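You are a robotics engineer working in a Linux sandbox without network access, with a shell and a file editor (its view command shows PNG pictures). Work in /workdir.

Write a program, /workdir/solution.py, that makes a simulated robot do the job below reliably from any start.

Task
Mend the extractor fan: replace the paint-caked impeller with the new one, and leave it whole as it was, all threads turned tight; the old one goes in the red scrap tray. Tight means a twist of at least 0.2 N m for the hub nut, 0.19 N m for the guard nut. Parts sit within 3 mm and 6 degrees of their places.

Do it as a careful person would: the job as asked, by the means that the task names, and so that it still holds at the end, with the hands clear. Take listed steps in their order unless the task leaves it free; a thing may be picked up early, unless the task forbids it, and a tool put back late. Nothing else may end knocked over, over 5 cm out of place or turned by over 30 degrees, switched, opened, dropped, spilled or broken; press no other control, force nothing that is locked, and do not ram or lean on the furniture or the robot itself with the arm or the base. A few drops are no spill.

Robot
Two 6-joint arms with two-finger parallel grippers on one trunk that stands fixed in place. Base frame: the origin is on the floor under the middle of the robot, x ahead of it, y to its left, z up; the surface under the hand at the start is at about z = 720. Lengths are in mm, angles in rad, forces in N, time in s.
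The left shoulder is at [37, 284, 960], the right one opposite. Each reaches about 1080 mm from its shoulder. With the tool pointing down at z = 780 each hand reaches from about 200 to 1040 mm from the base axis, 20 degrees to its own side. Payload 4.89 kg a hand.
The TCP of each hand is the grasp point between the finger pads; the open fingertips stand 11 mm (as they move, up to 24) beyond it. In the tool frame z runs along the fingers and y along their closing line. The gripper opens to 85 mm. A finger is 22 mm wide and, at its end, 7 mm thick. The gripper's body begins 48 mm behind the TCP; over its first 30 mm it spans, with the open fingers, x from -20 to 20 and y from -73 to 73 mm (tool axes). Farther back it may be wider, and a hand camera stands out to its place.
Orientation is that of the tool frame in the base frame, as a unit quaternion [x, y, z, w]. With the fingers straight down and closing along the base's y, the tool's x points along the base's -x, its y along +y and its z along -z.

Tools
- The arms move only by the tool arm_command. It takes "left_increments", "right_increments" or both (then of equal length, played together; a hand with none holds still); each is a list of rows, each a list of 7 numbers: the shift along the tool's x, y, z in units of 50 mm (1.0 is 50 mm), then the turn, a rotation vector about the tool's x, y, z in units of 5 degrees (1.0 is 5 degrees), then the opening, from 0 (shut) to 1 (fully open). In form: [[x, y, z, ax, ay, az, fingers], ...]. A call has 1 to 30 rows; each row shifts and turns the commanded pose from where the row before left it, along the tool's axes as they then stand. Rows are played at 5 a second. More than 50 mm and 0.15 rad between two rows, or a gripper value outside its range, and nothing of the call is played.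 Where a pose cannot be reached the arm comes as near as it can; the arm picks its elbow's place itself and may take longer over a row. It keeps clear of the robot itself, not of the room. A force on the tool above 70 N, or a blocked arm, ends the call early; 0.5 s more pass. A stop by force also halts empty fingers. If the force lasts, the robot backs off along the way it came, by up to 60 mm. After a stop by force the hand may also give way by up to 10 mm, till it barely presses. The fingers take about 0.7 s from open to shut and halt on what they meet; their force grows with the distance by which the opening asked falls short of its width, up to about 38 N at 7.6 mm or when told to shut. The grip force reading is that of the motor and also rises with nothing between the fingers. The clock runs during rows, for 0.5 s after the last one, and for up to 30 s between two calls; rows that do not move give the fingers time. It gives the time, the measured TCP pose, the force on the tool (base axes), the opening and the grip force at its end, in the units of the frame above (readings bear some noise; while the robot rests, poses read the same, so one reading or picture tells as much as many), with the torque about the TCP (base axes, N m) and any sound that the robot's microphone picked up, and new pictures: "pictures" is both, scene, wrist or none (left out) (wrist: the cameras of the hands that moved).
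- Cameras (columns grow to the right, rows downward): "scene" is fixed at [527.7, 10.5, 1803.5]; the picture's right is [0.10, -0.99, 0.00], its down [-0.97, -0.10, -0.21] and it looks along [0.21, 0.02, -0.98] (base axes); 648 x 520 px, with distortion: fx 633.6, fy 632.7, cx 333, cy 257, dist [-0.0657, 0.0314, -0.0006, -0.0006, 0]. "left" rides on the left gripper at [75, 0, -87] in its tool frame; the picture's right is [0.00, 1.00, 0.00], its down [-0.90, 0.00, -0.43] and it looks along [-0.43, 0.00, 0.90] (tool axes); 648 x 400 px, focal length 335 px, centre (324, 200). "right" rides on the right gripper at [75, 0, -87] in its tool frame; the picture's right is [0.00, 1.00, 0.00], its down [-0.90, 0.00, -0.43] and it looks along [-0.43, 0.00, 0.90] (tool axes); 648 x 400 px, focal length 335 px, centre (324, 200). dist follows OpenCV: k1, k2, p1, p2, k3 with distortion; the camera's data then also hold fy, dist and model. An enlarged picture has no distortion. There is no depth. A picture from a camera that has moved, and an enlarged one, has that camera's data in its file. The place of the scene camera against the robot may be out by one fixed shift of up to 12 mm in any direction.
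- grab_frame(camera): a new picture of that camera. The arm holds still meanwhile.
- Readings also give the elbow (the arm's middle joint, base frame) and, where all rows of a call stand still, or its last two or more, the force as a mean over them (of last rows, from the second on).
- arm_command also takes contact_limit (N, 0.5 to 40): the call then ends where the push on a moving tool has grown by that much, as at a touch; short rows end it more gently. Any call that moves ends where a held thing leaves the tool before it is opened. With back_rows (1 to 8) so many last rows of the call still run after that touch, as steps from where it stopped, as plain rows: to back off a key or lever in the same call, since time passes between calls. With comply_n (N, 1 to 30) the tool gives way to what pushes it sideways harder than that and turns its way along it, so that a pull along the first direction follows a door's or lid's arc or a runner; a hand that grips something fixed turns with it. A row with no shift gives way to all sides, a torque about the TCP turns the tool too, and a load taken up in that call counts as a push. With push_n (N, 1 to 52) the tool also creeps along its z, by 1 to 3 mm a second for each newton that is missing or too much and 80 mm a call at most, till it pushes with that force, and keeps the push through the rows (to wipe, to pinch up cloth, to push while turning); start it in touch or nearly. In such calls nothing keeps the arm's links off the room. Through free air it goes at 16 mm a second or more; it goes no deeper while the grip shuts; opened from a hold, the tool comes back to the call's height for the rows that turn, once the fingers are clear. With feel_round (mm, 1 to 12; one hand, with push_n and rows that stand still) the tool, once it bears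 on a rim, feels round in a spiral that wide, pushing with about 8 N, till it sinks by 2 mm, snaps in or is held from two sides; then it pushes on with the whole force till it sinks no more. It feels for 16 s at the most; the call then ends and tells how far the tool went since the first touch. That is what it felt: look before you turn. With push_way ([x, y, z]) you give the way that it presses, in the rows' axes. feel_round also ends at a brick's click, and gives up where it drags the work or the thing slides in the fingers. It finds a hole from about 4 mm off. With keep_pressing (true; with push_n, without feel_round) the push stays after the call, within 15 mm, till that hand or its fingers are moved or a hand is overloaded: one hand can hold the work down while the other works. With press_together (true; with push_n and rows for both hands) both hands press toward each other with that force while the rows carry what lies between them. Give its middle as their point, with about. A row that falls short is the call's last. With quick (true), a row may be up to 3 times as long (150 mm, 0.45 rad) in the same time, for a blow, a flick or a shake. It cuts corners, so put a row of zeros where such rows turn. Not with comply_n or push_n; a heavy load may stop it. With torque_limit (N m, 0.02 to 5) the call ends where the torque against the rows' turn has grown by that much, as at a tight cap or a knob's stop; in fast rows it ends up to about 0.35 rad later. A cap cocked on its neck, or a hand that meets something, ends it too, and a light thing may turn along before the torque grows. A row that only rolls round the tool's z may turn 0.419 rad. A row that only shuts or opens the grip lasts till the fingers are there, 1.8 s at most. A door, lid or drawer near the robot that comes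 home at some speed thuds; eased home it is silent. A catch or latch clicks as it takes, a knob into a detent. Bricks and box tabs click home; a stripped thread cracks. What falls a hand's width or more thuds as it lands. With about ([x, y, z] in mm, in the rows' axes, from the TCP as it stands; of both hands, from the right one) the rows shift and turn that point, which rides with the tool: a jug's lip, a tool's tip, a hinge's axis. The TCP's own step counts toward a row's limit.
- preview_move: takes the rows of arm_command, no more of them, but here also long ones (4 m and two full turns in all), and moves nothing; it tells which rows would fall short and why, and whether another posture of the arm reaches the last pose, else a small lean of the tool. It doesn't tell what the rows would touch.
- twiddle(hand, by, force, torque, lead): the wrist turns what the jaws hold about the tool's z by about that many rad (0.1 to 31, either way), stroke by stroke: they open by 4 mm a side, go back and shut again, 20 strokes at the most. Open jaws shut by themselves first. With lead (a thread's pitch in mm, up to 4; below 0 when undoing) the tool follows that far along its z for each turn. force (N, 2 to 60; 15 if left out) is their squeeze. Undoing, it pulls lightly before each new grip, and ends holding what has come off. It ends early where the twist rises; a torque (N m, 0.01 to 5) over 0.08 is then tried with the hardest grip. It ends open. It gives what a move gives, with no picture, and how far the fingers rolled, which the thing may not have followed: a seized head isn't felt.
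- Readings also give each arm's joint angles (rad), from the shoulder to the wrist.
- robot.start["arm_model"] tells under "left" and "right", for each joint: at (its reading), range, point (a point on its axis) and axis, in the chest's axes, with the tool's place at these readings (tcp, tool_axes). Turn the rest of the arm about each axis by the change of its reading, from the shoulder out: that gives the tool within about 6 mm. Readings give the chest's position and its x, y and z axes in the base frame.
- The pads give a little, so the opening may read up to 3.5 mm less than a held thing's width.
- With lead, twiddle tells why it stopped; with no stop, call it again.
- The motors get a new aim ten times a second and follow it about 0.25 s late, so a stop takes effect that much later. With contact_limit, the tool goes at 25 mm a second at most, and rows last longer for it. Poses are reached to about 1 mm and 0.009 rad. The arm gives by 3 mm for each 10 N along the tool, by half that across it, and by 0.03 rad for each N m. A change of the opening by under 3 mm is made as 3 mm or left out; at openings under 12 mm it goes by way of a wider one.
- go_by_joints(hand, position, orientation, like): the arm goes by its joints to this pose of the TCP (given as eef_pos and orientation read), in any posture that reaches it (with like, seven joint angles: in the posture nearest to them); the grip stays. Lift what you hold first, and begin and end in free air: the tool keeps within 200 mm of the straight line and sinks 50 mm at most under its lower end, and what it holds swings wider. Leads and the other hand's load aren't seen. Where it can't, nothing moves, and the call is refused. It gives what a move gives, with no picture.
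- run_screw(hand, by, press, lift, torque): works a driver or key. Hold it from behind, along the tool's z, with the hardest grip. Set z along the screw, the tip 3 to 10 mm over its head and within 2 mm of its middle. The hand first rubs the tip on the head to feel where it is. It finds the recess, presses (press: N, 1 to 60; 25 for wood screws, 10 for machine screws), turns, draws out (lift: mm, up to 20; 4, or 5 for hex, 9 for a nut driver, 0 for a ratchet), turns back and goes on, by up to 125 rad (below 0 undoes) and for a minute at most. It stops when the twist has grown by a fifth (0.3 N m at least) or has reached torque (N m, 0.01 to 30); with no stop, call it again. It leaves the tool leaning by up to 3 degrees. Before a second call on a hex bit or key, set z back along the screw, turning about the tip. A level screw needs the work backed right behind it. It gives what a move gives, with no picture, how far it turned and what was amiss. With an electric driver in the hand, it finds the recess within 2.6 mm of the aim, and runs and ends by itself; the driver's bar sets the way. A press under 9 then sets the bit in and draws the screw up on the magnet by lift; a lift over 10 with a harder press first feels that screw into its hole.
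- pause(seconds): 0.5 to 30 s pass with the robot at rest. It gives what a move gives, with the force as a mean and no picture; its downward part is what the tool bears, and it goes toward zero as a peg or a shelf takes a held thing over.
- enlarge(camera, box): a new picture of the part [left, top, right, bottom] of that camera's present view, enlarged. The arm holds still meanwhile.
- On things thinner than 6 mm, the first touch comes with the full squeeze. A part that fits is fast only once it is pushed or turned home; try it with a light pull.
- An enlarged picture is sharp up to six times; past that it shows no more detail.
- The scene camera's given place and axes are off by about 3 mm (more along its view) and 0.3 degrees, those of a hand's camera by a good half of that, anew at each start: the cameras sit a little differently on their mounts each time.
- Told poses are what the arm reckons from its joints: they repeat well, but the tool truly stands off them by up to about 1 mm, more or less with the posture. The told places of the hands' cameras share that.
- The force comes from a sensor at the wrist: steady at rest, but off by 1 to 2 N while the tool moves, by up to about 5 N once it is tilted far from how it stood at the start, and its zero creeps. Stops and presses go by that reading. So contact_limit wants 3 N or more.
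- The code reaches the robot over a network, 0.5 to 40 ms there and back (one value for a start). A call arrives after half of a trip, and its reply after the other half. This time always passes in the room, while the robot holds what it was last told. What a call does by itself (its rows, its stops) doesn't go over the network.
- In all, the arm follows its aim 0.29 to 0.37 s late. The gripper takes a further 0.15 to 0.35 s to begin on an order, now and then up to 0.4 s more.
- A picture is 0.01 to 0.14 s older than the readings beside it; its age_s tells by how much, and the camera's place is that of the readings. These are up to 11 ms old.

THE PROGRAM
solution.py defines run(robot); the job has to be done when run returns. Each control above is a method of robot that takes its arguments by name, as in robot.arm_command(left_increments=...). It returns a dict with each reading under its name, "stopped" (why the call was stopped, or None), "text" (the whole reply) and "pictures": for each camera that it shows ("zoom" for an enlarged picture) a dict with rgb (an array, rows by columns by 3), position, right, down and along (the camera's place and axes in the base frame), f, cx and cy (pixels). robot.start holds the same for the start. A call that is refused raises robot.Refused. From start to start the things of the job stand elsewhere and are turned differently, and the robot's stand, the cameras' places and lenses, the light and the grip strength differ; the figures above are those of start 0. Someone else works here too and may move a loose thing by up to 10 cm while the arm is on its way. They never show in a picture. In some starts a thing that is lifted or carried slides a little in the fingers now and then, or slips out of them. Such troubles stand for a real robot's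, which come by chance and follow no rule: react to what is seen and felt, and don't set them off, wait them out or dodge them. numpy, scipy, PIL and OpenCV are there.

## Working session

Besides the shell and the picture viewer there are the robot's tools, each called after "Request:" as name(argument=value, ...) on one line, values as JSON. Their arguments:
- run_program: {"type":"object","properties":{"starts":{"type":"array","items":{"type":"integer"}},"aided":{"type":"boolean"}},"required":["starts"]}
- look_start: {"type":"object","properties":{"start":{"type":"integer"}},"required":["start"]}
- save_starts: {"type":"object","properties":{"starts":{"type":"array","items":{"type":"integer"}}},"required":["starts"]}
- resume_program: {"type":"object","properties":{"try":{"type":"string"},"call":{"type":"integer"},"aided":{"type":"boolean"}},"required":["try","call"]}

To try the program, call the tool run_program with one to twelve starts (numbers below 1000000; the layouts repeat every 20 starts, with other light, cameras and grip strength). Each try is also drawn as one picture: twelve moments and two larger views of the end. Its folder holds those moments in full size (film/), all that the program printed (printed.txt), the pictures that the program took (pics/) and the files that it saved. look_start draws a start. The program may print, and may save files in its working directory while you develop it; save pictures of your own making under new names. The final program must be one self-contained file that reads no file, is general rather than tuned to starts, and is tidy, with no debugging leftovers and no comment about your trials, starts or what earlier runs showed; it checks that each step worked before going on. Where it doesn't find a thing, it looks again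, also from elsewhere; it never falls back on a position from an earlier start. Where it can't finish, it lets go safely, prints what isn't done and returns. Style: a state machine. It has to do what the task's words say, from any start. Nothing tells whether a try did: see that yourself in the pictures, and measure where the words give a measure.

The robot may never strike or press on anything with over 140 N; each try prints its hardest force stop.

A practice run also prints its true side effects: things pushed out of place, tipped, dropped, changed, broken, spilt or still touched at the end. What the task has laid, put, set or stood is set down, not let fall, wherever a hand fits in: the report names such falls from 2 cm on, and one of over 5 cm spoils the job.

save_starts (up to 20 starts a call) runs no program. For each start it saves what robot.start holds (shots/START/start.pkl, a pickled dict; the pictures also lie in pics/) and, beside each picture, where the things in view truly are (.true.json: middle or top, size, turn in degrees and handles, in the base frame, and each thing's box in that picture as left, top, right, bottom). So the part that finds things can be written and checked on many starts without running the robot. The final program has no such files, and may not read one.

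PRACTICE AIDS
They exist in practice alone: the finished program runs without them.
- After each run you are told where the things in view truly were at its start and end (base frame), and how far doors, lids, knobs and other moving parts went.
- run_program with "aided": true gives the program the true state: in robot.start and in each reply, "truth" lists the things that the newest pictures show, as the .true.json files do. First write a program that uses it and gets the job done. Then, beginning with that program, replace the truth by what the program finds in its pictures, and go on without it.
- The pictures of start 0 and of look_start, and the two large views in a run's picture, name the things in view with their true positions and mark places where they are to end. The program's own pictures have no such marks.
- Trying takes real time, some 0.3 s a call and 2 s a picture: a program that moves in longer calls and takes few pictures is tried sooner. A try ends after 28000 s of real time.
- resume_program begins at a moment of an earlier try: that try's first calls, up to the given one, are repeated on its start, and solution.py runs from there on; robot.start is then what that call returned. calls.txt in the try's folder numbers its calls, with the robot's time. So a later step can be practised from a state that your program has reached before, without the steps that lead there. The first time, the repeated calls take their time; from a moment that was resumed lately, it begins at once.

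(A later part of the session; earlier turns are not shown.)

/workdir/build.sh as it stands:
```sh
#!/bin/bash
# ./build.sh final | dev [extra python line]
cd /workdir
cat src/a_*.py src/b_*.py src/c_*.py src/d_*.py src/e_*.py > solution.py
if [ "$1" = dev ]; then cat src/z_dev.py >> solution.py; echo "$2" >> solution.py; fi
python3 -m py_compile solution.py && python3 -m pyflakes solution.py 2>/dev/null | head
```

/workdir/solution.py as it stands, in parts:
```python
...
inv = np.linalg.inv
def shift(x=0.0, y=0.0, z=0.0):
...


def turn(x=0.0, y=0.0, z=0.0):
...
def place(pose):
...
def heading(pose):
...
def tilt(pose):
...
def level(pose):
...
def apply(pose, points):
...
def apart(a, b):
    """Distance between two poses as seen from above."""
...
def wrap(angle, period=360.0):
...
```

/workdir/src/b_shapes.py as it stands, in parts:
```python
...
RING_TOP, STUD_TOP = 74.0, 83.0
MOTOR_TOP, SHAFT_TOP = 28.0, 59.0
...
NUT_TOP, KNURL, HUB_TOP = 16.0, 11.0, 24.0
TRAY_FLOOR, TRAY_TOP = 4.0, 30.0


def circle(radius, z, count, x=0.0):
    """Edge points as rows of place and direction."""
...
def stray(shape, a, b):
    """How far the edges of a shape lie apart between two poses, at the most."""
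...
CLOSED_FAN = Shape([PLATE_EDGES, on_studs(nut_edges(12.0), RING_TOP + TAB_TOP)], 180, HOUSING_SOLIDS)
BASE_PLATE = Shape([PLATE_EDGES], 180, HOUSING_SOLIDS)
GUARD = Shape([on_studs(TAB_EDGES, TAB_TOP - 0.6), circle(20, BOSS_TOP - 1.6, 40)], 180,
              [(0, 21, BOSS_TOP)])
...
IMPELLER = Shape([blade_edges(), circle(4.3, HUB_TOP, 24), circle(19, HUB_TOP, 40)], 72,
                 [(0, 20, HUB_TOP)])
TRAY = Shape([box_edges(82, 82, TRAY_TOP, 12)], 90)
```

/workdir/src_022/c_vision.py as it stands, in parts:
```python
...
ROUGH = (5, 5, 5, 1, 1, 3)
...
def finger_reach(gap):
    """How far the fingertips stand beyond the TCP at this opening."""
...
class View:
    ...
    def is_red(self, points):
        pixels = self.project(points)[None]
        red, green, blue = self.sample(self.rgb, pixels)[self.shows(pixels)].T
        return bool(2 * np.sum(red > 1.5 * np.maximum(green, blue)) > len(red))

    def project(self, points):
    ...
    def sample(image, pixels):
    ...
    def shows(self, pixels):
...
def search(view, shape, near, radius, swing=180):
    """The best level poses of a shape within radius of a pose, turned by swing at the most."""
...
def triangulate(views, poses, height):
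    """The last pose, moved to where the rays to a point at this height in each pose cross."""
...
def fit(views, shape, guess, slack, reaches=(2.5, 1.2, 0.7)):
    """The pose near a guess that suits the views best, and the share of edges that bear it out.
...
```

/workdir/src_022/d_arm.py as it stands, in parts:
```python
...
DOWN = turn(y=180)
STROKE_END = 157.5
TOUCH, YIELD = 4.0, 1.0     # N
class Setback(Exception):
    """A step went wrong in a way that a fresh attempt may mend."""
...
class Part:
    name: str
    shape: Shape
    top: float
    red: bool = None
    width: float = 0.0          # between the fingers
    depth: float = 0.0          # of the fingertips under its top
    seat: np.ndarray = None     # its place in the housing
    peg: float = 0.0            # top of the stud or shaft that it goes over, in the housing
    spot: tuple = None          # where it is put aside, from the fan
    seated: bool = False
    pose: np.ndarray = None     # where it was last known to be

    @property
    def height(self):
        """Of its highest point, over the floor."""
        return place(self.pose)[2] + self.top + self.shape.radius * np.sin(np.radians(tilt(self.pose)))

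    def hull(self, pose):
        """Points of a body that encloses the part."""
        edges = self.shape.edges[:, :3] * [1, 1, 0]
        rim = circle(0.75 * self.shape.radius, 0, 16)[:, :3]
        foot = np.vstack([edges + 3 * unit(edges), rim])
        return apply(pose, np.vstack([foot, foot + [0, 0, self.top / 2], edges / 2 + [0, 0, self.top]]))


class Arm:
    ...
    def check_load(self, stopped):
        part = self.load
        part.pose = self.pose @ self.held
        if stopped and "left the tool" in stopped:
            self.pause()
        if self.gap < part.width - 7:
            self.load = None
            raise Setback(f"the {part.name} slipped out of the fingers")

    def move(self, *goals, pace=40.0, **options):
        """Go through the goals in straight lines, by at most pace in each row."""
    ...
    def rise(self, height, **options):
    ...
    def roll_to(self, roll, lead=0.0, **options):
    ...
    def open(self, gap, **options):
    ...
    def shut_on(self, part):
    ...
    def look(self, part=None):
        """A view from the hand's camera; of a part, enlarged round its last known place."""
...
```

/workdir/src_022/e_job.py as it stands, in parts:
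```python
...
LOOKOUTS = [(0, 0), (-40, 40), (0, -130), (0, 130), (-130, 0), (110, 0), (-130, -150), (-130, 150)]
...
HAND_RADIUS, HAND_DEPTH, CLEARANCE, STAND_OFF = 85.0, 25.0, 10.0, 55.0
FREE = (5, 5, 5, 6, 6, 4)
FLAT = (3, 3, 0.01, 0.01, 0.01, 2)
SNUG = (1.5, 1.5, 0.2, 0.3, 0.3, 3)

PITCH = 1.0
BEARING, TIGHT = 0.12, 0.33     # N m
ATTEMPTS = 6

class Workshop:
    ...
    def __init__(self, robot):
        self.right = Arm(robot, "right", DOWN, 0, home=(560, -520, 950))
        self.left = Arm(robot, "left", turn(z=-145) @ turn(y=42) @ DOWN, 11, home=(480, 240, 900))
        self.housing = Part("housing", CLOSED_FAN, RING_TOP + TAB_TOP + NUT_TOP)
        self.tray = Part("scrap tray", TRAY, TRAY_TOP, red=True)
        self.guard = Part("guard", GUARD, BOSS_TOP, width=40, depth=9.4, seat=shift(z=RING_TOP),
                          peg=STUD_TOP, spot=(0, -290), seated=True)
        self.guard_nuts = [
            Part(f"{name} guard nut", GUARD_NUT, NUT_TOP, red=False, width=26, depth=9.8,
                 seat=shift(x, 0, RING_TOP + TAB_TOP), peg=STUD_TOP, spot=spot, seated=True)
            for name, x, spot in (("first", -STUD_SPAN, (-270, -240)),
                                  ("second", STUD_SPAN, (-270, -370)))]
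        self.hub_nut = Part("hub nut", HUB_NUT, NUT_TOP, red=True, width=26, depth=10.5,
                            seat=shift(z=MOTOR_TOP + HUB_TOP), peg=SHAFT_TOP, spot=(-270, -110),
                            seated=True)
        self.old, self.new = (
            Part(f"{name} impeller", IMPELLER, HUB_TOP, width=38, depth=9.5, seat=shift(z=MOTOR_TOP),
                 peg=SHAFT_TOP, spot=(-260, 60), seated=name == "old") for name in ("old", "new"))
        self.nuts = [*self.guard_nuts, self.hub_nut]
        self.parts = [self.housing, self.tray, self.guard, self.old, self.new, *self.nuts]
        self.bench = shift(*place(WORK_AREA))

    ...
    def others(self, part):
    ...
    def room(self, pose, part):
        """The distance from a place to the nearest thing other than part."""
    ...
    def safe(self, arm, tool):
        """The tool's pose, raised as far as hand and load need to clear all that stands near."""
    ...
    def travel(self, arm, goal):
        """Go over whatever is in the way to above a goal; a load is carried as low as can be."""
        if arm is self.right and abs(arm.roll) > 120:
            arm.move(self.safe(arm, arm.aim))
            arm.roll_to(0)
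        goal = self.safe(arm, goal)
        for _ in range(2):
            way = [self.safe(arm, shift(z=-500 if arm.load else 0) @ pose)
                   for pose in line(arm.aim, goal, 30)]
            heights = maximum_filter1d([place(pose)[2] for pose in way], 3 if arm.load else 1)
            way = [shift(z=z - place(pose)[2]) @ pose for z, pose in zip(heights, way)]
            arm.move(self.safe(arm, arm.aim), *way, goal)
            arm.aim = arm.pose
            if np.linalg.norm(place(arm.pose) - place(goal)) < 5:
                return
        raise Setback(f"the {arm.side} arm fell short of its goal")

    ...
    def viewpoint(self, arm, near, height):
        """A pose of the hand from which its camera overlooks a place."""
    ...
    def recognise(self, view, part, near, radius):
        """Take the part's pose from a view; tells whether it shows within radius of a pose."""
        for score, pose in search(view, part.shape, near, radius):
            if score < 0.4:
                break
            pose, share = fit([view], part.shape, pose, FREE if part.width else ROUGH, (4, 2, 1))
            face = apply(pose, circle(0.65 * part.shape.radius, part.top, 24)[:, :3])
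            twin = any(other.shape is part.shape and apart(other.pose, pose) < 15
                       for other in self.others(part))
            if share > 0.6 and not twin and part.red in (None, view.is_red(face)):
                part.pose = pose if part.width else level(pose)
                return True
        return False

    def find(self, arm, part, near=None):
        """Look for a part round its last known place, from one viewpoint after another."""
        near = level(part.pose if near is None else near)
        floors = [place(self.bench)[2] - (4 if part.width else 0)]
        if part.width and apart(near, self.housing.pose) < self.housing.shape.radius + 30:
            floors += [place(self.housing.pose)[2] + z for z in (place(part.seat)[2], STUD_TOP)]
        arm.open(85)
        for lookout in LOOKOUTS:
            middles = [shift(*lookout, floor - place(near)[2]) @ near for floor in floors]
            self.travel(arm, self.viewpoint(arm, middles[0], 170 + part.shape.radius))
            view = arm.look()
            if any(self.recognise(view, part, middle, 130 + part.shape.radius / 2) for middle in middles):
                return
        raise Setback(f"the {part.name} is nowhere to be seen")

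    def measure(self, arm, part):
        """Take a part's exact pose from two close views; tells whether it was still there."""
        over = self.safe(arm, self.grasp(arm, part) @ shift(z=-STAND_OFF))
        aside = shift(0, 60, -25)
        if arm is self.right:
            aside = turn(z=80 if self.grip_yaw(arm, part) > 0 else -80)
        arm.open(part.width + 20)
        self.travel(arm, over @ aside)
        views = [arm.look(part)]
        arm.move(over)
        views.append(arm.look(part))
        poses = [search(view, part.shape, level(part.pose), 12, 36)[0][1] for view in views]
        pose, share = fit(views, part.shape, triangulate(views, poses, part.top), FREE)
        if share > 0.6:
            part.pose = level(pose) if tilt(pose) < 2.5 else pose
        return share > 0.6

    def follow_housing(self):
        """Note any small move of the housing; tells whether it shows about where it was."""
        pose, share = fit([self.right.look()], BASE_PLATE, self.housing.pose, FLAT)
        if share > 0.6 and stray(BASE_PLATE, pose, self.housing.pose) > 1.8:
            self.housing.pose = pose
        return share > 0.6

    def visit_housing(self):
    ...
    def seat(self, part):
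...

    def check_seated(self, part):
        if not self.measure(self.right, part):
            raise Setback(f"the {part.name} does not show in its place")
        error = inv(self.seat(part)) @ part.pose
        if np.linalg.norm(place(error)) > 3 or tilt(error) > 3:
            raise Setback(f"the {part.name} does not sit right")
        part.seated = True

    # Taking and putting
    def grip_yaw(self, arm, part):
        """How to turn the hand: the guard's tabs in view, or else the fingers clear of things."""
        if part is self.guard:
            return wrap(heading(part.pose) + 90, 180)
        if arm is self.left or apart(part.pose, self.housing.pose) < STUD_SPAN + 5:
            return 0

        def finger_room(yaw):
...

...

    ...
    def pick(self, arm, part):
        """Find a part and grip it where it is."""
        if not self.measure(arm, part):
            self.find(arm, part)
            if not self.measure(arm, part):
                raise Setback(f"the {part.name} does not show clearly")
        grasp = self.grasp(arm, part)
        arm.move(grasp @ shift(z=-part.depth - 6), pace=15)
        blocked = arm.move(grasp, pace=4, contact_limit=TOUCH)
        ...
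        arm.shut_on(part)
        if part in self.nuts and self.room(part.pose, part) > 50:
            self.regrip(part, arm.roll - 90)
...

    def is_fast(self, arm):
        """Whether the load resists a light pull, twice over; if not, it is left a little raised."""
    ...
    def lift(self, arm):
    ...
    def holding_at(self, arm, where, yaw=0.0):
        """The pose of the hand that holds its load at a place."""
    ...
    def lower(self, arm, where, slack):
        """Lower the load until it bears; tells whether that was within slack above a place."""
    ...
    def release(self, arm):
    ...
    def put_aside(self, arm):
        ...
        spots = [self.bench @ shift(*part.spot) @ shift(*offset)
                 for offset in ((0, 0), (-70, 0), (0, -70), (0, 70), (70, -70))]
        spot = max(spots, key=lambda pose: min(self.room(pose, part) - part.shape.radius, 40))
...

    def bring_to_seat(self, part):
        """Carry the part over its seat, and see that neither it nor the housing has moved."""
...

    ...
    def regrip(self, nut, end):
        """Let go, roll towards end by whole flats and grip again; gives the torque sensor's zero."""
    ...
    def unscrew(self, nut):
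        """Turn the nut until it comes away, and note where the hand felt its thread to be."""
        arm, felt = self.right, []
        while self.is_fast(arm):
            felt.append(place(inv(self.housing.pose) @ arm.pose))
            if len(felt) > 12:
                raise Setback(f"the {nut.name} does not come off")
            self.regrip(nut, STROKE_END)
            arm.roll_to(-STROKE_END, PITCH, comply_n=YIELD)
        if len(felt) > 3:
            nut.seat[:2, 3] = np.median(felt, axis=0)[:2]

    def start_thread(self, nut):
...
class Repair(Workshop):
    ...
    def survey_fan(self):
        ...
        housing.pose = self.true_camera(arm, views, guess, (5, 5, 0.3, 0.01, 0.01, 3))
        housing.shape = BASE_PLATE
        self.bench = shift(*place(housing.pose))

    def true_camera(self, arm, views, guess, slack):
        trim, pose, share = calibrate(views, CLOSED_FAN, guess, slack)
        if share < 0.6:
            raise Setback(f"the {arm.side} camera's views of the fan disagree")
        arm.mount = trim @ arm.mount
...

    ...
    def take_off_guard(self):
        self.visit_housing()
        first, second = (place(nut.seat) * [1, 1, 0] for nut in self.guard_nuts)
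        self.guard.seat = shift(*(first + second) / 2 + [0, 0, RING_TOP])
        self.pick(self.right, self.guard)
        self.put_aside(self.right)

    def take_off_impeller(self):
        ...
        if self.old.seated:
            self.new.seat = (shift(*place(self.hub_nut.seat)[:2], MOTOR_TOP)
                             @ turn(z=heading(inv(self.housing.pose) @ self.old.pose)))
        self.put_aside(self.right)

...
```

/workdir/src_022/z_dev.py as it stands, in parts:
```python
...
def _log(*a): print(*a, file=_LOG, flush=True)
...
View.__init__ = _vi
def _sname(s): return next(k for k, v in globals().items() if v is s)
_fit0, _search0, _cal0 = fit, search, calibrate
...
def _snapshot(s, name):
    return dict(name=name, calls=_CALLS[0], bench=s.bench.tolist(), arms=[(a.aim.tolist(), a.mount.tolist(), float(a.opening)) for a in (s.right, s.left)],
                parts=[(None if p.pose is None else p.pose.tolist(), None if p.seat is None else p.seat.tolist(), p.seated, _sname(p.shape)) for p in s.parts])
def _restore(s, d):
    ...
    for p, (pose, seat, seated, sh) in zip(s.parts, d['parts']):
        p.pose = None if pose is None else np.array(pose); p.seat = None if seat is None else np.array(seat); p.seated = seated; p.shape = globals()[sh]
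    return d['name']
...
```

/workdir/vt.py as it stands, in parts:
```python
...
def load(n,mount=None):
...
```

```bash
cd /workdir && python3 - <<'E'
def edit(p,*pairs):
    s=open(p).read()
    for a,b in pairs:
        assert s.count(a)==1,(p,a,s.count(a))
        s=s.replace(a,b)
    open(p,'w').write(s)

edit('src/c_vision.py',
('''        pixels = self.project(points)[None]
        red, green, blue = self.sample(self.rgb, pixels)[self.shows(pixels)].T
        return bool(2 * np.sum(red > 1.5 * np.maximum(green, blue)) > len(red))
''','''        pixels = self.project(points)[None]
        red, green, blue = self.sample(self.rgb, pixels)[self.shows(pixels)].sum(axis=0)
        return bool(red > 1.5 * max(green, blue))
'''))

edit('src/d_arm.py',
('''    shape: Shape
    top: float
''','''    postures: list              # the shapes that it may show, the proper one first
    top: float
'''),
('''    pose: np.ndarray = None     # where it was last known to be

''','''    pose: np.ndarray = None     # where it was last known to be
    posture: int = 0

    @property
    def shape(self):
        return self.postures[self.posture]

'''),
('''            self.load = None
            raise Setback(f"the {part.name} slipped''','''            self.load, part.seated = None, False
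            raise Setback(f"the {part.name} slipped'''))

edit('src/e_job.py',
('''Part("housing", CLOSED_FAN,''','''Part("housing", [CLOSED_FAN],'''),
('''Part("scrap tray", TRAY,''','''Part("scrap tray", [TRAY],'''),
('''Part("guard", GUARD,''','''Part("guard", [GUARD],'''),
('''impeller", IMPELLER,''','''impeller", [IMPELLER],'''),
('''housing.shape = BASE_PLATE''','''housing.postures = [BASE_PLATE]'''),
('''ATTEMPTS = 6''','''ATTEMPTS = 10'''),
('''        if arm is self.right and abs(arm.roll) > 120:
            arm.move(self.safe(arm, arm.aim))
            arm.roll_to(0)
''','''        if arm is self.right and (abs(arm.roll) > 120 or tilt(arm.aim @ DOWN) > 20):
            raised = self.safe(arm, arm.aim)
            arm.move(raised, shift(*place(raised)) @ turn(z=arm.yaw) @ DOWN)
            arm.roll_to(0)
'''),
('''        for score, pose in search(view, part.shape, near, radius):
            if score < 0.4:
                break
            pose, share = fit([view], part.shape, pose, FREE if part.width else ROUGH, (4, 2, 1))
            face = apply(pose, circle(0.65 * part.shape.radius, part.top, 24)[:, :3])
            twin = any(other.shape is part.shape and apart(other.pose, pose) < 15
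                       for other in self.others(part))
            if share > 0.6 and not twin and part.red in (None, view.is_red(face)):
                part.pose = pose if part.width else level(pose)
                return True
        return False
''','''        found = [(score, pose, shape) for shape in part.postures
                 for score, pose in search(view, shape, near, radius) if score > 0.4]
        for _, pose, shape in sorted(found, key=lambda candidate: -candidate[0]):
            pose, share = fit([view], shape, pose, FREE if part.width else ROUGH, (4, 2, 1))
            red = view.is_red(apply(pose, shape.edges[:, :3] * [0.85, 0.85, 1]))
            twin = any(other.width == part.width and apart(other.pose, pose) < 15
                       for other in self.others(part))
            if share > AGREEMENT and not twin and part.red in (None, red):
                part.pose = pose if part.width else level(pose)
                return True
        return False
'''),
('''        arm.open(85)
        for lookout in LOOKOUTS:
            middles = [shift(*lookout, floor - place(near)[2]) @ near for floor in floors]
            self.travel(arm, self.viewpoint(arm, middles[0], 170 + part.shape.radius))
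            view = arm.look()
            if any(self.recognise(view, part, middle, 130 + part.shape.radius / 2) for middle in middles):
                return
        raise''','''        for lookout in LOOKOUTS:
            middles = [shift(*lookout, floor - place(near)[2]) @ near for floor in floors]
            self.travel(arm, self.viewpoint(arm, middles[0], 170 + part.shape.radius))
            arm.open(85)
            view = arm.look()
            for middle in middles:
                if self.recognise(view, part, middle, 130 + part.shape.radius / 2):
                    if not part.width or self.measure(arm, part):
                        return
        part.pose = last
        raise'''),
('''        near = level(part.pose if near is None else near)
''','''        last, near = part.pose, level(part.pose if near is None else near)
'''),
('''        poses = [search(view, part.shape, level(part.pose), 12, 36)[0][1] for view in views]
        pose, share = fit(views, part.shape, triangulate(views, poses, part.top), FREE)
        if share > 0.6:
            part.pose = level(pose) if tilt(pose) < 2.5 else pose
        return share > 0.6
''','''        best = AGREEMENT
        for posture, shape in enumerate(part.postures[:1] if part.seated else part.postures):
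            poses = [search(view, shape, near, 12)[0][1] for view in views]
            pose, share = fit(views, shape, triangulate(views, poses, part.top), FREE)
            if share > best:
                best, part.posture = share, posture
                part.pose = level(pose) if tilt(pose) < 2.5 else pose
        return best > AGREEMENT
'''),
('''        over = self.safe(arm, self.grasp(arm, part) @ shift(z=-STAND_OFF))
''','''        near = level(part.pose)
        over = self.safe(arm, self.grasp(arm, part) @ shift(z=-STAND_OFF))
'''),
('''        if share > 0.6 and stray(BASE_PLATE, pose, self.housing.pose) > 1.8:
            self.housing.pose = pose
        return share > 0.6
''','''        if share > AGREEMENT and stray(BASE_PLATE, pose, self.housing.pose) > 1.8:
            self.housing.pose = pose
        return share > AGREEMENT
'''),
('''        if share < 0.6:
            raise Setback(f"the {arm.side} camera''','''        if share < AGREEMENT:
            raise Setback(f"the {arm.side} camera'''),
('''SNUG = (1.5, 1.5, 0.2, 0.3, 0.3, 3)
''','''SNUG = (1.5, 1.5, 0.2, 0.3, 0.3, 3)
AGREEMENT = 0.6                 # the share of a shape's edges that has to bear out a fit
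'''),
('''    def check_seated(self, part):
        if not''','''    def check_seated(self, part):
        part.seated = True
        if not'''),
('''            raise Setback(f"the {part.name} does not sit right")
        part.seated = True
''','''            raise Setback(f"the {part.name} does not sit right")
'''),
('''        if arm is self.left or apart''','''        if part.posture == ON_SIDE:
            return wrap(heading(part.pose), 180)
        if arm is self.left or apart'''),
('''        """Find a part and grip it where it is."""
        if not self.measure(arm, part):
            self.find(arm, part)
            if not self.measure(arm, part):
                raise Setback(f"the {part.name} does not show clearly")
        grasp = self.grasp(arm, part)
''','''        """Find a part and grip it where it is; a nut that has tumbled is stood up first."""
        for _ in range(5):
            if not self.measure(arm, part):
                self.find(arm, part)
            self.grip(arm, part)
            if part.posture == UPRIGHT:
                return
            self.put_aside(arm)
            self.tip_over(part)
        raise Setback(f"the {part.name} does not stand upright")

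    def grip(self, arm, part):
        grasp = self.grasp(arm, part)
'''),
('''        if part in self.nuts and self.room(part.pose, part) > 50:''','''        if part in self.nuts and part.posture == UPRIGHT and self.room(part.pose, part) > 50:'''),
('''                 for offset in ((0, 0), (-70, 0), (0, -70), (0, 70), (70, -70))]''','''                 for offset in ((0, 0), (-70, 0), (0, -70), (-70, -70), (70, -70))]'''),
('''    def bring_to_seat(self, part):''','''    def tip_over(self, nut):
        """Give a nut that lies put aside a quarter turn towards the robot.

        The fingers come in leaning and take it by its upper far corner, so that they stay
        clear of the bench both before and after the turn.
        """
        arm, foot = self.right, shift(*place(nut.pose))
        length, _, height = nut.shape.edges[:, :3].max(axis=0)
        grasp = (foot @ shift(7.5 - length, 0, 11.5) @ turn(y=60) @ DOWN
                 @ shift(z=-finger_reach(nut.width)))
        arm.move(shift(z=40) @ grasp)
        if arm.move(grasp, pace=4, contact_limit=TOUCH):
            raise Setback(f"the fingers did not get round the {nut.name}")
        arm.shut_on(nut)
        hand = inv(foot @ shift(z=height / 2)) @ arm.aim
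        arm.move(*(foot @ shift(z=25) @ turn(y=-angle) @ hand for angle in range(0, 91, 6)))
        arm.rise(-25, pace=2, contact_limit=TOUCH)
        self.release(arm)
        nut.pose = foot

    def bring_to_seat(self, part):'''),
('''        """Turn the nut until it comes away, and note where the hand felt its thread to be."""
        arm, felt = self.right, []
        while self.is_fast(arm):
            felt.append(place(inv(self.housing.pose) @ arm.pose))
            if len(felt) > 12:
                raise Setback(f"the {nut.name} does not come off")
            self.regrip(nut, STROKE_END)
            arm.roll_to(-STROKE_END, PITCH, comply_n=YIELD)
        if len(felt) > 3:
            nut.seat[:2, 3] = np.median(felt, axis=0)[:2]
''','''        for _ in range(13):
            if not self.is_fast(self.right):
                return
            self.regrip(nut, STROKE_END)
            self.right.roll_to(-STROKE_END, PITCH, comply_n=YIELD)
        raise Setback(f"the {nut.name} does not come off")
'''),
('''        first, second = (place(nut.seat) * [1, 1, 0] for nut in self.guard_nuts)
        self.guard.seat = shift(*(first + second) / 2 + [0, 0, RING_TOP])
''',''),
('''            self.new.seat = (shift(*place(self.hub_nut.seat)[:2], MOTOR_TOP)
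                             @ turn(z=heading(inv(self.housing.pose) @ self.old.pose)))
''','''            self.new.seat = self.old.seat @ turn(z=heading(inv(self.housing.pose) @ self.old.pose))
'''),
)
edit('src/b_shapes.py',
('''TRAY_FLOOR, TRAY_TOP = 4.0, 30.0
''','''TRAY_FLOOR, TRAY_TOP = 4.0, 30.0
UPRIGHT, UPSIDE_DOWN, ON_SIDE = range(3)
'''))
edit('src/z_dev.py',
('''def _sname(s): return next(k for k, v in globals().items() if v is s)''','''def _sname(s): return next(k if v is s else '%s[%d]' % (k, v.index(s)) for k, v in globals().items() if v is s or (k.endswith('_NUT') and s in v))'''),
('''p.seated, _sname(p.shape))''','''p.seated, p.posture)'''),
('''p.seated = seated; p.shape = globals()[sh]''','''p.seated = seated; p.posture = sh if isinstance(sh, int) else 0
    s.housing.postures = [BASE_PLATE]'''))
E
cat > /tmp/mk_resume.py <<'E'
import pickle,sys,numpy as np
run,call=sys.argv[1],int(sys.argv[2])
d=pickle.load(open('/workdir/runs/%s/v/state_%04d.pkl'%(run,call),'rb'))
if run.startswith('022'):
    M=pickle.load(open('/tmp/mounts.pkl','rb'))[int(run[9:])]
    d['arms']=[(a[0],M[i].tolist(),a[2]) for i,a in enumerate(d['arms'])]
print('RESUME = %r'%d)
if len(sys.argv)>3: print('LAST = %r'%sys.argv[3])
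E
./build.sh dev "$(python3 /tmp/mk_resume.py 022_start49 530 'tighten the hub nut')"; tail -c 600 solution.py
```

```text
.0]], [[1.0, 0.0, 0.0, 86.41813051830424], [0.0, 1.0, 0.0, -1.2837733491984409], [0.0, 0.0, 1.0, 77.0], [0.0, 0.0, 0.0, 1.0]], False, 'GUARD_NUT'), ([[0.632745794939194, 0.7743493583515589, 0.0039787193034614724, 659.3313268967236], [-0.7743551066319591, 0.6327163230307687, 0.006650067926782817, -142.16917711670868], [0.0026320751840408717, -0.007288744127222375, 0.9999699727438183, 830.9993585689917], [0.0, 0.0, 0.0, 1.0]], [[1.0, 0.0, 0.0, 0.5181300218788749], [0.0, 1.0, 0.0, -1.4243570433575314], [0.0, 0.0, 1.0, 52.0], [0.0, 0.0, 0.0, 1.0]], False, 'HUB_NUT')]}
LAST = 'tighten the hub nut'
```

```bash
cd /workdir && sed -i 's/p.seat = None if seat is None else np.array(seat);/p.seat = p.seat if seat is None else np.array(seat);/' src/z_dev.py && python3 - <<'E'
s=open('/tmp/mk_resume.py').read()
s=s.replace("print('RESUME","    d['parts']=[(M[2].tolist() if i==0 else p[0],None,p[2],0) for i,p in enumerate(d['parts'])]\nprint('RESUME")
open('/tmp/mk_resume.py','w').write(s)
E
./build.sh dev "$(python3 /tmp/mk_resume.py 022_start49 530 'tighten the hub nut')"; sed -n 529,533p runs/022_start49/calls.txt | cut -c1-200
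```

```text
529 818.6 s arm_command
530 819.5 s arm_command
531 821.5 s arm_command
532 822.6 s pause
533 822.6 s grab_frame
```

Request:
resume_program(try="022_start49", call=530, aided=true)

```text
start 49: the program ran to its end; ended at 1058 s after 156 calls; force stops 0; side effects: none; picture: runs/023_start49/film.png
truly, at the start (base frame, mm): new impeller middle [589.0, 271.0, 737.0], turned -140.0 degrees; fan guard middle [775.0, -95.0, 811.0], turned -90.0 degrees; hub nut middle [775.0, -95.0, 788.0], turned -90.0 degrees; guard nut middle [775.0, -9.0, 813.0], turned -90.0 degrees; guard nut middle [775.0, -181.0, 813.0], turned -90.0 degrees; paint-caked impeller middle [775.0, -98.0, 768.0], turned -90.0 degrees; fan scrap top [853.0, 251.0, 732.0], turned -90.0 degrees; red scrap tray middle [853.0, 251.0, 743.0], turned -90.0 degrees; fan housing middle [775.0, -95.0, 770.0], turned -90.0 degrees; extractor fan board middle [775.0, -95.0, 724.0], turned -90.0 degrees
truly, at the end (base frame, mm): new impeller middle [771.0, -96.0, 768.0], turned -162.0 degrees; fan guard middle [775.0, -385.0, 737.0], turned -90.0 degrees; hub nut middle [775.0, -95.0, 788.0], turned 167.0 degrees; paint-caked impeller middle [852.0, 247.0, 744.0], turned -90.0 degrees; fan scrap top [853.0, 251.0, 732.0], turned -90.0 degrees; fan housing middle [775.0, -95.0, 770.0], turned -90.0 degrees; extractor fan board middle [775.0, -95.0, 724.0], turned -90.0 degrees; leaflet middle [1066.0, -202.0, 853.0], turned -91.0 degrees; red scrap tray middle [853.0, 251.0, 743.0], turned -90.0 degrees
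The fan is mended.
```

```bash
cd /workdir && grep -v "settle<\|search" runs/023_start49/log.txt | cut -c1-215 | head -125
```

```text
            T new impeller (771.0, -96.0, 768.0, -162.0, 0)
            T fan guard (775.0, -385.0, 737.0, -90.0, 0)
            T hub nut (546.0, -149.0, 728.0, 90.0, 180)
            T guard nut0 (507.0, -334.0, 728.0, 110.0, 0)
            T guard nut1 (508.0, -464.0, 728.0, 135.0, 0)
            T paint-caked impeller (852.0, 247.0, 744.0, -90.0, 0)
            T fan housing (775.0, -95.0, 770.0, -90.0, 0)
            T extractor fan board (775.0, -95.0, 724.0, -90.0, 0)
            T red scrap tray (853.0, 251.0, 743.0, -90.0, 0)
            T leaflet (1066.0, -202.0, 853.0, -91.0, 0)
== STATE tighten the hub nut call 530 real 726
  #531 r travel<visit_housing       t=822.7 n7 [775.2 -95.2 892.1] e [-0.2 -0.2 -0.6] [-0.2 -0.2 -0. ] F [-0.5, 0.7, 0.3] Tz 0.01 gap 44.7 j6 15 
      fit follow_housing<visit_housing BASE_PLATE v [2] [775.23 -95.44 727.72   0.   -89.98] d [-0.2  -0.42 -0.  ] stray 0.60 share 1.00
  #534 r open<measure               t=824.6 n1 [775.1 -95.4 892.1] e [-0.1 -0.2  0. ] [-0.  -0.1  0.1] F [-0.6, 0.4, 0.8] Tz 0.0 gap 44.7 j6 15 
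  #535 r travel<measure             t=827.9 n13 [ 660.4 -140.8  916.2] e [0.7 0.8 0.9] [-0.1  0.1 -0.1] F [-0.6, 0.5, -0.2] Tz 0.0 gap 44.7 j6 -67 
  #538 r measure<pick               t=831.7 n10 [ 659.8 -141.8  914.6] e [ 0.1 -0.2 -0.7] [0.3 0.2 0.1] F [0.1, 0.0, 0.4] Tz 0.02 gap 44.7 j6 13 
      fit measure<pick HUB_NUT[0] v [3, 4] [ 664.96 -139.09  834.89    2.85  -50.78] d [-0.91 -0.58  0.48] stray 1.18 share 0.37
      fit measure<pick HUB_NUT[1] v [3, 4] [ 674.61 -134.47  813.11    1.54  -50.74] d [0.09 0.37 0.38] stray 0.54 share 0.43
      fit measure<pick HUB_NUT[2] v [3, 4] [ 667.6  -132.73  798.81    2.92   27.  ] d [ 0.15 -0.4   0.86] stray 1.62 share 0.27
  #541 r travel<find                t=834.6 n5 [ 595.1 -142.7  906.3] e [-0.2 -0.5 -0.3] [0.2 0.  0.1] F [-0.1, 0.8, 0.9] Tz 0.02 gap 44.7 j6 14 
  #542 r open<find                  t=836.0 n1 [ 595.1 -142.7  906.3] e [0. 0. 0.] [-0.  0. -0.] F [-0.1, 0.9, 0.5] Tz 0.01 gap 84.8 j6 14 
      fit recognise<find HUB_NUT[0] v [5] [ 544.71 -148.47  728.52    2.    -50.77] d [-0.46  0.15  4.8 ] stray 4.91 share 0.83
  #545 r open<measure               t=839.0 n1 [ 595.  -142.7  906.3] e [-0.1  0.   0. ] [-0.  0. -0.] F [0.5, 0.9, 1.0] Tz 0.02 gap 45.5 j6 14 
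  #546 r travel<measure             t=842.1 n12 [ 542.4 -147.5  812.7] e [ 0.6  0.4 -0.1] [ 0.2  0.1 -0.2] F [-0.6, 0.1, 0.3] Tz 0.03 gap 45.5 j6 -64 
  #549 r measure<find               t=845.9 n10 [ 541.7 -147.4  812.8] e [-0.1  0.5  0. ] [-0.  -0.2  0.2] F [-0.2, 0.3, 0.4] Tz 0.01 gap 45.5 j6 16 
      fit measure<find HUB_NUT[0] v [6, 7] [ 546.04 -148.37  714.57    1.05  -50.75] d [-0.5   0.4  -0.68] stray 0.93 share 0.80
      fit measure<find HUB_NUT[1] v [6, 7] [ 546.44 -148.49  719.41    1.5   -50.77] d [0.49 0.16 0.03] stray 0.52 share 0.95
      fit measure<find HUB_NUT[2] v [6, 7] [ 548.45 -147.63  714.68    6.05  -18.97] d [1.38 0.85 0.39] stray 2.23 share 0.54
  #552 r grip<pick                  t=848.6 n4 [ 546.3 -148.3  765.4] e [-0.1  0.2  0.2] [-0.2 -0.3  0.2] F [-0.9, 0.4, 0.0] Tz 0.03 gap 45.5 j6 15 
  #553 r grip<pick                  t=850.3 n5 [ 546.4 -148.4  748.7] e [-0.   0.1 -0. ] [-0.2 -0.3  0.2] F [-1.0, 0.4, 0.0] Tz 0.03 gap 45.5 j6 15 
      fit grip<pick HUB_NUT[1] v [8] [ 546.62 -148.93  719.49    0.08  -50.77] d [ 0.18 -0.44  0.08] stray 0.48 share 0.91
  #556 r open<shut_on               t=853.5 n1 [ 546.4 -148.3  748.9] e [0.  0.2 0.2] [-0.  -0.1  0.2] F [-0.2, 0.9, 0.0] Tz 0.01 gap 28.1 j6 15 
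            T hub nut (546.0, -148.0, 728.0, 90.0, 180)
      fit grip<pick HUB_NUT[1] v [9] [ 546.54 -148.22  719.46    0.05  -50.76] d [0.1  0.28 0.05] stray 0.30 share 0.95
  #559 r lift<put_aside             t=856.1 n4 [ 546.1 -148.4  767. ] e [-0.3 -0.1 -0.1] [-0. -0. -0.] F [-0.4, -0.2, -0.2] Tz -0.03 gap 28.1 j6 15 
            T hub nut (546.0, -148.0, 746.0, 90.0, 180)
  #560 r travel<put_aside           t=857.8 n5 [ 505.9 -204.4  767.3] e [-0.7  0.2  0.2] [-0.3  0.2 -0.2] F [0.1, 0.8, 0.3] Tz 0.02 gap 28.1 j6 10 
            T hub nut (505.0, -204.0, 746.0, 89.0, 180)
  #561 r lower<put_aside            t=860.7 n12 [ 506.2 -204.3  749. ] e [0.3 0.1 3.9] [0. 0. 0.] F [-0.3, 0.5, 0.8] Tz 0.0 gap 28.1 j6 10 stopped in row 12 (right hand): the force on the tool changed by as much as 
            T hub nut (506.0, -205.0, 728.0, 89.0, 180)
  #562 r open<release               t=862.2 n1 [ 506.2 -204.3  749. ] e [0. 0. 0.] [0. 0. 0.] F [-0.5, 0.1, 0.2] Tz -0.01 gap 48.9 j6 10 
  #563 r release<put_aside          t=863.1 n1 [ 506.  -204.5  778.9] e [-0.3 -0.4 -0.1] [0. 0. 0.] F [-0.2, -0.4, 0.0] Tz -0.01 gap 48.9 j6 10 
  #564 r tip_over<pick              t=865.4 n8 [ 521.9 -204.4  783. ] e [ 0.5 -0.   0. ] [ 0.2 -0.3  0.1] F [-2.7, 4.5, 0.0] Tz 0.57 gap 48.9 j6 3 
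  #565 r tip_over<pick              t=868.2 n11 [ 521.6 -204.6  743.1] e [ 0.2 -0.2  0.1] [ 0.3 -0.1  0.1] F [-2.6, 4.0, 0.1] Tz 0.52 gap 48.9 j6 3 
  #566 r open<shut_on               t=869.7 n1 [ 521.6 -204.6  743. ] e [ 0.2 -0.2  0. ] [ 0.3 -0.1  0.1] F [-2.5, 3.9, 0.2] Tz 0.51 gap 28.1 j6 3 
  #567 r tip_over<pick              t=873.6 n16 [ 489.9 -205.1  759.7] e [-0.8 -0.5 -0.3] [ 0.   0.1 -0.1] F [0.6, -1.3, 1.6] Tz 0.15 gap 28.1 j6 12 
            T hub nut (505.0, -205.0, 744.0, 90.0, 90)
  #568 r tip_over<pick              t=875.8 n13 [ 490.3 -205.2  749.9] e [-0.4 -0.6 14.9] [ 0.1 -0.1 -0.2] F [-0.3, -2.0, 1.9] Tz 0.19 gap 28.1 j6 12 stopped in row 8 (right hand): the force on the tool changed by a
            T hub nut (505.0, -205.0, 734.0, 90.0, 90)
  #569 r open<release               t=877.1 n1 [ 490.2 -205.2  749.9] e [-0.1  0.   0. ] [-0.  0. -0.] F [-0.2, -1.7, 1.3] Tz 0.16 gap 48.9 j6 12 
            T hub nut (505.0, -210.0, 733.0, 90.0, 90)
  #570 r release<tip_over           t=878.0 n1 [ 474.6 -204.8  775.9] e [-0.6  0.4  0.1] [ 0. -0. -0.] F [-0.3, -1.8, 1.7] Tz 0.16 gap 48.9 j6 12 
  #571 r open<measure               t=879.5 n1 [ 474.6 -204.7  775.8] e [-0.6  0.5  0. ] [ 0. -0. -0.] F [0.0, -2.2, 1.5] Tz 0.18 gap 45.5 j6 13 
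  #572 r travel<measure             t=881.2 n5 [ 475.2 -204.6  776. ] e [0.  0.6 0.2] [-0.1 -0.1  0.2] F [-1.0, 0.0, -0.2] Tz 0.0 gap 45.5 j6 10 
  #573 r roll_to<travel             t=882.0 n1 [ 474.9 -204.8  776.2] e [-0.3  0.4  0.4] [-0.1 -0.1  0.3] F [-0.3, 0.4, -0.6] Tz 0.02 gap 45.5 j6 -0 
  #574 r travel<measure             t=884.9 n11 [ 506.2 -203.7  803.9] e [0.  0.7 0. ] [ 0.2 -0.   0.3] F [-0.6, -0.1, 0.5] Tz 0.02 gap 45.5 j6 -70 
  #577 r measure<pick               t=888.9 n11 [ 506.5 -204.6  803.9] e [ 0.3 -0.2  0. ] [-0.2  0.2 -0.2] F [-0.5, -0.4, -0.9] Tz 0.02 gap 45.5 j6 10 
      fit measure<pick HUB_NUT[0] v [10, 11] [ 508.94 -209.68  713.92    2.18   -0.  ] d [ 0.14 -0.18 -0.15] stray 0.71 share 0.74
      fit measure<pick HUB_NUT[1] v [10, 11] [ 509.22 -209.4   718.21    7.24    0.26] d [-0.71  1.97 -0.7 ] stray 2.21 share 0.72
      fit measure<pick HUB_NUT[2] v [10, 11] [ 508.19 -210.77  719.06    1.09   -0.79] d [0.41 0.02 0.34] stray 0.57 share 0.94
  #580 r grip<pick                  t=891.5 n3 [ 508.4 -211.7  765.2] e [ 0.2 -0.9  0.3] [-0.2  0.3  0.2] F [-0.4, 0.2, 0.9] Tz 0.02 gap 45.5 j6 10 
  #581 r grip<pick                  t=893.1 n5 [ 508.3 -211.6  748.9] e [ 0.1 -0.8  0.5] [-0.2  0.2  0.2] F [-1.2, 0.1, -0.1] Tz 0.01 gap 45.5 j6 10 
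      fit grip<pick HUB_NUT[2] v [12] [ 508.6  -210.86  719.06    0.01   -2.81] d [ 0.42 -0.09 -0.  ] stray 0.91 share 0.79
  #584 r open<shut_on               t=895.7 n1 [ 508.3 -211.6  749. ] e [ 0.1 -0.8  0.6] [-0.2  0.2  0.2] F [-0.9, 0.3, 0.2] Tz 0.03 gap 26.0 j6 10 
            T hub nut (505.0, -212.0, 733.0, 89.0, 90)
      fit grip<pick HUB_NUT[2] v [13] [ 508.57 -211.56  719.07    0.01   -1.21] d [ 0.38 -0.8   0.01] stray 0.97 share 1.00
  #587 r lift<put_aside             t=898.3 n4 [ 508.1 -211.6  767. ] e [-0.2  0.  -0.6] [ 0.  0. -0.] F [-1.3, 0.3, 0.3] Tz -0.03 gap 26.0 j6 10 
            T hub nut (505.0, -212.0, 751.0, 89.0, 90)
  #588 r travel<put_aside           t=899.5 n3 [ 506.4 -204.1  766.8] e [ 0.1  0.5 -0.8] [ 0.2 -0.2 -0.1] F [-0.1, -0.5, 0.0] Tz 0.0 gap 26.0 j6 10 
            T hub nut (503.0, -204.0, 751.0, 90.0, 90)
  #589 r lower<put_aside            t=902.4 n11 [ 506.  -204.   748.9] e [-0.4  0.1  3.3] [-0.  0. -0.] F [0.6, 0.6, 0.5] Tz 0.03 gap 26.0 j6 10 stopped in row 11 (right hand): the force on the tool changed by as mu
            T hub nut (503.0, -204.0, 733.0, 90.0, 90)
  #590 r open<release               t=903.7 n1 [ 506.  -204.   748.9] e [0. 0. 0.] [-0.  0. -0.] F [0.0, 0.7, -0.2] Tz 0.03 gap 46.0 j6 10 
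  #591 r release<put_aside          t=904.6 n1 [ 506.1 -204.2  779. ] e [ 0.2 -0.1  0.1] [-0.  0. -0.] F [-1.0, 0.4, 0.0] Tz 0.0 gap 46.0 j6 10 
  #592 r tip_over<pick              t=906.9 n8 [ 529.5 -204.1  782.6] e [ 0.4 -0.4  0.2] [-0.2 -0.1 -0.1] F [-2.6, 4.6, 0.4] Tz 0.58 gap 46.0 j6 4 
  #593 r tip_over<pick              t=909.7 n11 [ 529.5 -204.2  742.2] e [ 0.4 -0.5 -0.2] [-0.4  0.  -0.2] F [-2.4, 4.2, 0.8] Tz 0.54 gap 46.0 j6 4 
  #594 r open<shut_on               t=911.0 n1 [ 529.4 -204.2  742. ] e [ 0.3 -0.5 -0.4] [-0.4  0.  -0.2] F [-2.3, 4.3, 0.9] Tz 0.56 gap 26.0 j6 4 
  #595 r tip_over<pick              t=914.9 n16 [ 496.7 -204.   767.2] e [0.3 0.2 0.3] [0.1 0.1 0.2] F [0.8, -2.0, 1.1] Tz 0.19 gap 26.0 j6 12 
            T hub nut (505.0, -204.0, 741.0, 113.0, 0)
  #596 r tip_over<pick              t=917.3 n13 [ 496.8 -204.   754.3] e [ 0.4  0.2 12.4] [0.1 0.2 0.2] F [0.2, -1.5, 2.4] Tz 0.19 gap 26.0 j6 12 stopped in row 9 (right hand): the force on the tool changed by as mu
            T hub nut (506.0, -204.0, 728.0, 113.0, 0)
  #597 r open<release               t=918.6 n1 [ 496.8 -204.   754.3] e [0. 0. 0.] [ 0. -0. -0.] F [0.7, -1.7, 2.1] Tz 0.2 gap 46.0 j6 12 
  #598 r release<tip_over           t=919.5 n1 [ 481.  -204.2  780. ] e [-0.9 -0.1 -0.3] [-0.  -0.1 -0. ] F [0.6, -2.3, 1.0] Tz 0.2 gap 46.0 j6 13 
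  #599 r travel<measure             t=921.1 n5 [ 481.5 -203.6  780.6] e [-0.4  0.5  0.3] [ 0.2 -0.1 -0.4] F [-1.1, -0.3, -0.4] Tz -0.02 gap 46.0 j6 11 
  #600 r roll_to<travel             t=922.0 n1 [ 481.5 -203.8  780.5] e [-0.4  0.3  0.2] [-0.2 -0.4 -0.2] F [-0.7, 0.0, -0.3] Tz 0.0 gap 46.0 j6 -0 
  #601 r travel<measure             t=924.9 n11 [ 505.8 -202.8  803.4] e [-0.7  0.9  0.1] [ 0.2 -0.   0.2] F [-0.9, 0.7, 0.1] Tz 0.01 gap 46.0 j6 -70 
  #604 r measure<pick               t=928.9 n11 [ 506.4 -204.   803.6] e [-0.1 -0.3  0.3] [-0.1 -0.2 -0.3] F [-1.5, -0.1, -0.1] Tz 0.01 gap 46.0 j6 10 
      fit measure<pick HUB_NUT[0] v [14, 15] [ 505.76 -204.04  720.21    0.42    0.  ] d [-0.01  0.35 -0.2 ] stray 0.40 share 0.94
      fit measure<pick HUB_NUT[1] v [14, 15] [ 509.75 -204.01  721.31   14.48   -0.03] d [3.97 0.37 0.9 ] stray 4.09 share 0.72
      fit measure<pick HUB_NUT[2] v [14, 15] [ 504.7  -203.85  722.3     5.09   -5.48] d [-1.87 -0.13 -3.43] stray 4.18 share 0.44
  #607 r grip<pick                  t=931.5 n3 [ 505.5 -205.1  766.4] e [-0.3 -1.1  0.4] [-0.1 -0.2 -0.2] F [0.2, -0.1, 0.0] Tz 0.02 gap 46.0 j6 10 
  #608 r grip<pick                  t=933.2 n5 [ 505.5 -205.   749.5] e [-0.3 -1.  -0. ] [-0.1 -0.2 -0.2] F [-0.2, -0.5, 1.0] Tz 0.02 gap 46.0 j6 10 
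      fit grip<pick HUB_NUT[0] v [16] [ 505.84 -204.05  720.17    0.06   -0.  ] d [ 0.08 -0.01 -0.04] stray 0.10 share 0.98
  #611 r open<shut_on               t=936.4 n1 [ 505.6 -205.   749.8] e [-0.2 -1.   0.3] [-0.1 -0.2 -0.2] F [0.2, -0.5, 0.9] Tz 0.02 gap 26.0 j6 10 
            T hub nut (506.0, -205.0, 728.0, 112.0, 0)
  #612 r open<regrip                t=937.6 n1 [ 505.6 -205.   749.8] e [0. 0. 0.] [ 0. -0. -0.] F [0.1, -0.7, 0.6] Tz 0.01 gap 38.7 j6 10 
  #613 r regrip<grip                t=938.5 n1 [ 505.5 -205.   748.8] e [-0.1  0.  -0.7] [-0.1 -0.2 -0. ] F [-0.3, -0.5, 0.7] Tz 0.02 gap 38.7 j6 10 
  #614 r regrip<grip                t=940.1 n4 [ 506.  -204.6  748.8] e [ 0.4  0.4 -0.7] [-0.   0.  -0.2] F [-0.7, 1.1, -0.2] Tz 0.04 gap 38.7 j6 -80 
  #615 r open<shut_on               t=941.4 n1 [ 506.  -204.6  748.8] e [ 0.4  0.4 -0.7] [-0.   0.  -0.2] F [-0.3, 1.3, -0.2] Tz 0.04 gap 26.0 j6 -80 
      fit grip<pick HUB_NUT[0] v [17] [ 505.91 -205.3   720.17    0.09    0.  ] d [ 0.31 -0.3  -0.04] stray 0.43 share 1.00
  #618 r is_fast<unscrew            t=945.0 n9 [ 505.7 -204.7  757.3] e [-0.3 -0.1  0.5] [0. 0. 0.] F [-0.3, 0.2, -0.6] Tz 0.01 gap 26.0 j6 -80 
            T hub nut (505.0, -205.0, 736.0, 112.0, 0)
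  #619 r lift<bring_to_seat         t=946.0 n2 [ 505.7 -204.7  766.9] e [-0.3 -0.1  0.6] [0. 0. 0.] F [0.0, 0.0, -0.2] Tz -0.01 gap 26.0 j6 -80 
            T hub nut (505.0, -205.0, 746.0, 112.0, 0)
  #620 r travel<bring_to_seat       t=949.9 n16 [775.  -94.8 859.6] e [-1.1  0.3  0.3] [-0.   0.3  0.3] F [-0.5, 0.0, -0.5] Tz 0.02 gap 26.0 j6 14 
            T hub nut (774.0, -95.0, 838.0, 23.0, 0)
      fit follow_housing<bring_to_seat BASE_PLATE v [18] [774.95 -94.3  727.72   0.   -89.9 ] d [-0.49  0.72 -0.  ] stray 1.18 share 1.00
      fit bring_to_seat<start_thread HUB_NUT[0] v [19] [774.91 -93.74 830.96   0.5  -89.25] d [-0.01 -0.02 -0.02] stray 0.03 share 1.00
  #625 r roll_to<start_thread       t=954.4 n8 [775.8 -93.8 859.3] e [ 0.8  1.  -0.3] [-0.2 -0.2 -0.2] F [-0.7, 0.1, -0.2] Tz 0.02 gap 26.0 j6 -157 
            T hub nut (776.0, -94.0, 838.0, -165.0, 0)
            T hub nut (777.0, -95.0, 798.0, -165.0, 0)
            T hub nut (776.0, -95.0, 798.0, -165.0, 0)
  #630 r start_thread<put_on_nut    t=960.5 n5 [775.4 -94.9 814.8] e [0.  0.1 2.5] [-0.2  0.   0. ] F [-0.4, 0.6, 1.1] Tz 0.01 gap 26.0 j6 -158 stopped in row 5 (right hand): the force on the tool changed by as much
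            T hub nut (775.0, -95.0, 794.0, -165.0, 0)
  #631 r roll_to<start_thread       t=964.4 n14 [775.1 -95.  813.9] e [-0.3 -0.1 -0. ] [ 0.2 -0.2 -0.4] F [1.6, 2.4, 3.5] Tz 0.06 gap 26.0 j6 158 
            T hub nut (775.0, -95.0, 793.0, -120.0, 0)
  #632 r is_fast<start_thread       t=966.0 n9 [775.1 -95.  814. ] e [ 0.   0.  -7.9] [-0.1 -0.   0.1] F [-0.4, 0.2, 0.5] Tz 0.0 gap 26.0 j6 158 stopped in row 5 (right hand): the force on the tool changed by as muc
  #633 r is_fast<start_thread       t=967.1 n9 [775.1 -95.  814. ] e [ 0.  0. -8.] [-0.   0.   0.1] F [-0.3, 0.0, 0.1] Tz 0.02 gap 26.0 j6 158 stopped in row 3 (right hand): the force on the tool changed by as much 
  #634 r open<regrip                t=968.4 n1 [774.5 -95.6 814.2] e [-0.6 -0.6  0.2] [-0.  0. -0.] F [-1.5, -0.2, 0.0] Tz 0.01 gap 38.7 j6 158 
  #635 r regrip<screw_home          t=969.3 n1 [774.8 -95.5 815. ] e [-0.3 -0.5  0.3] [-0.1  0.4 -0. ] F [-0.7, 0.3, 0.1] Tz 0.02 gap 38.7 j6 158 
  #636 r regrip<screw_home          t=972.8 n14 [774.6 -95.2 814.6] e [-0.5 -0.2 -0.1] [-0.1  0.2 -0.1] F [-0.5, 0.5, 0.7] Tz 0.02 gap 38.7 j6 -157 
  #637 r open<shut_on               t=974.0 n1 [774.6 -94.9 814.8] e [-0.5  0.1  0.1] [ 0.   0.2 -0.1] F [0.1, 1.4, 1.0] Tz 0.0 gap 26.0 j6 -157 
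  #638 r roll_to<screw_home         t=977.9 n14 [774.9 -95.4 814.2] e [ 0.3 -0.5  0.3] [0.1 0.2 0.1] F [-0.9, 0.1, -0.2] Tz 0.04 gap 26.0 j6 157 
            T hub nut (775.0, -95.0, 792.0, -75.0, 0)
  #639 r open<regrip                t=979.2 n1 [774.9 -95.4 814.2] e [0. 0. 0.] [-0.   0.  -0.1] F [0.3, 0.2, 0.2] Tz 0.01 gap 38.7 j6 157 
```

```bash
cd /workdir && cat > exp/e3.py <<'E'
def _exp(self):
    arm, nut = self.right, self.guard_nuts[0]
    self.pick(arm, nut); self.put_aside(arm); self.tip_over(nut)
    assert self.measure(arm, nut)
    for spot, yaw in (((-125, -170), 55), ((-215, -200), -70), ((-105, -30), 80)):
        self.grip(arm, nut); self.lift(arm)
        at = self.bench @ shift(*spot)
        self.travel(arm, self.holding_at(arm, at, yaw)); self.lower(arm, at, 4); self.release(arm)
        arm.rise(80)
        nut.pose = shift(-40, 70, 100) @ level(nut.pose) @ turn(z=40); nut.posture = 0
        _log('== LOST')
        self.find(arm, nut)
    _log('== STAND UP')
    self.pick(arm, nut); self.put_aside(arm)
_states0 = lambda self: [('tighten the hub nut', partial(_exp, self))]
ATTEMPTS = 1
E
./build.sh dev "$(python3 /tmp/mk_resume.py 022_start49 530; cat exp/e3.py)"
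```

```text
(no output)
```

Request:
resume_program(try="022_start49", call=530, aided=true)

```text
start 49: the program ran to its end; ended at 906 s after 57 calls; force stops 0; side effects: none; picture: runs/024_start49/film.png
truly, at the start (base frame, mm): new impeller middle [589.0, 271.0, 737.0], turned -140.0 degrees; fan guard middle [775.0, -95.0, 811.0], turned -90.0 degrees; hub nut middle [775.0, -95.0, 788.0], turned -90.0 degrees; guard nut middle [775.0, -9.0, 813.0], turned -90.0 degrees; guard nut middle [775.0, -181.0, 813.0], turned -90.0 degrees; paint-caked impeller middle [775.0, -98.0, 768.0], turned -90.0 degrees; fan scrap top [853.0, 251.0, 732.0], turned -90.0 degrees; red scrap tray middle [853.0, 251.0, 743.0], turned -90.0 degrees; fan housing middle [775.0, -95.0, 770.0], turned -90.0 degrees; extractor fan board middle [775.0, -95.0, 724.0], turned -90.0 degrees
truly, at the end (base frame, mm): new impeller middle [771.0, -96.0, 768.0], turned -162.0 degrees; fan guard middle [775.0, -385.0, 737.0], turned -90.0 degrees; hub nut middle [546.0, -149.0, 728.0], turned 90.0 degrees; guard nut middle [661.0, -252.0, 736.0], turned 80.0 degrees; guard nut middle [508.0, -464.0, 728.0], turned 135.0 degrees; paint-caked impeller middle [852.0, 247.0, 744.0], turned -90.0 degrees; fan scrap top [853.0, 251.0, 732.0], turned -90.0 degrees; red scrap tray middle [853.0, 251.0, 743.0], turned -90.0 degrees
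While trying to tighten the hub nut: the first guard nut slipped out of the fingers.
Not done: tighten the hub nut.
```

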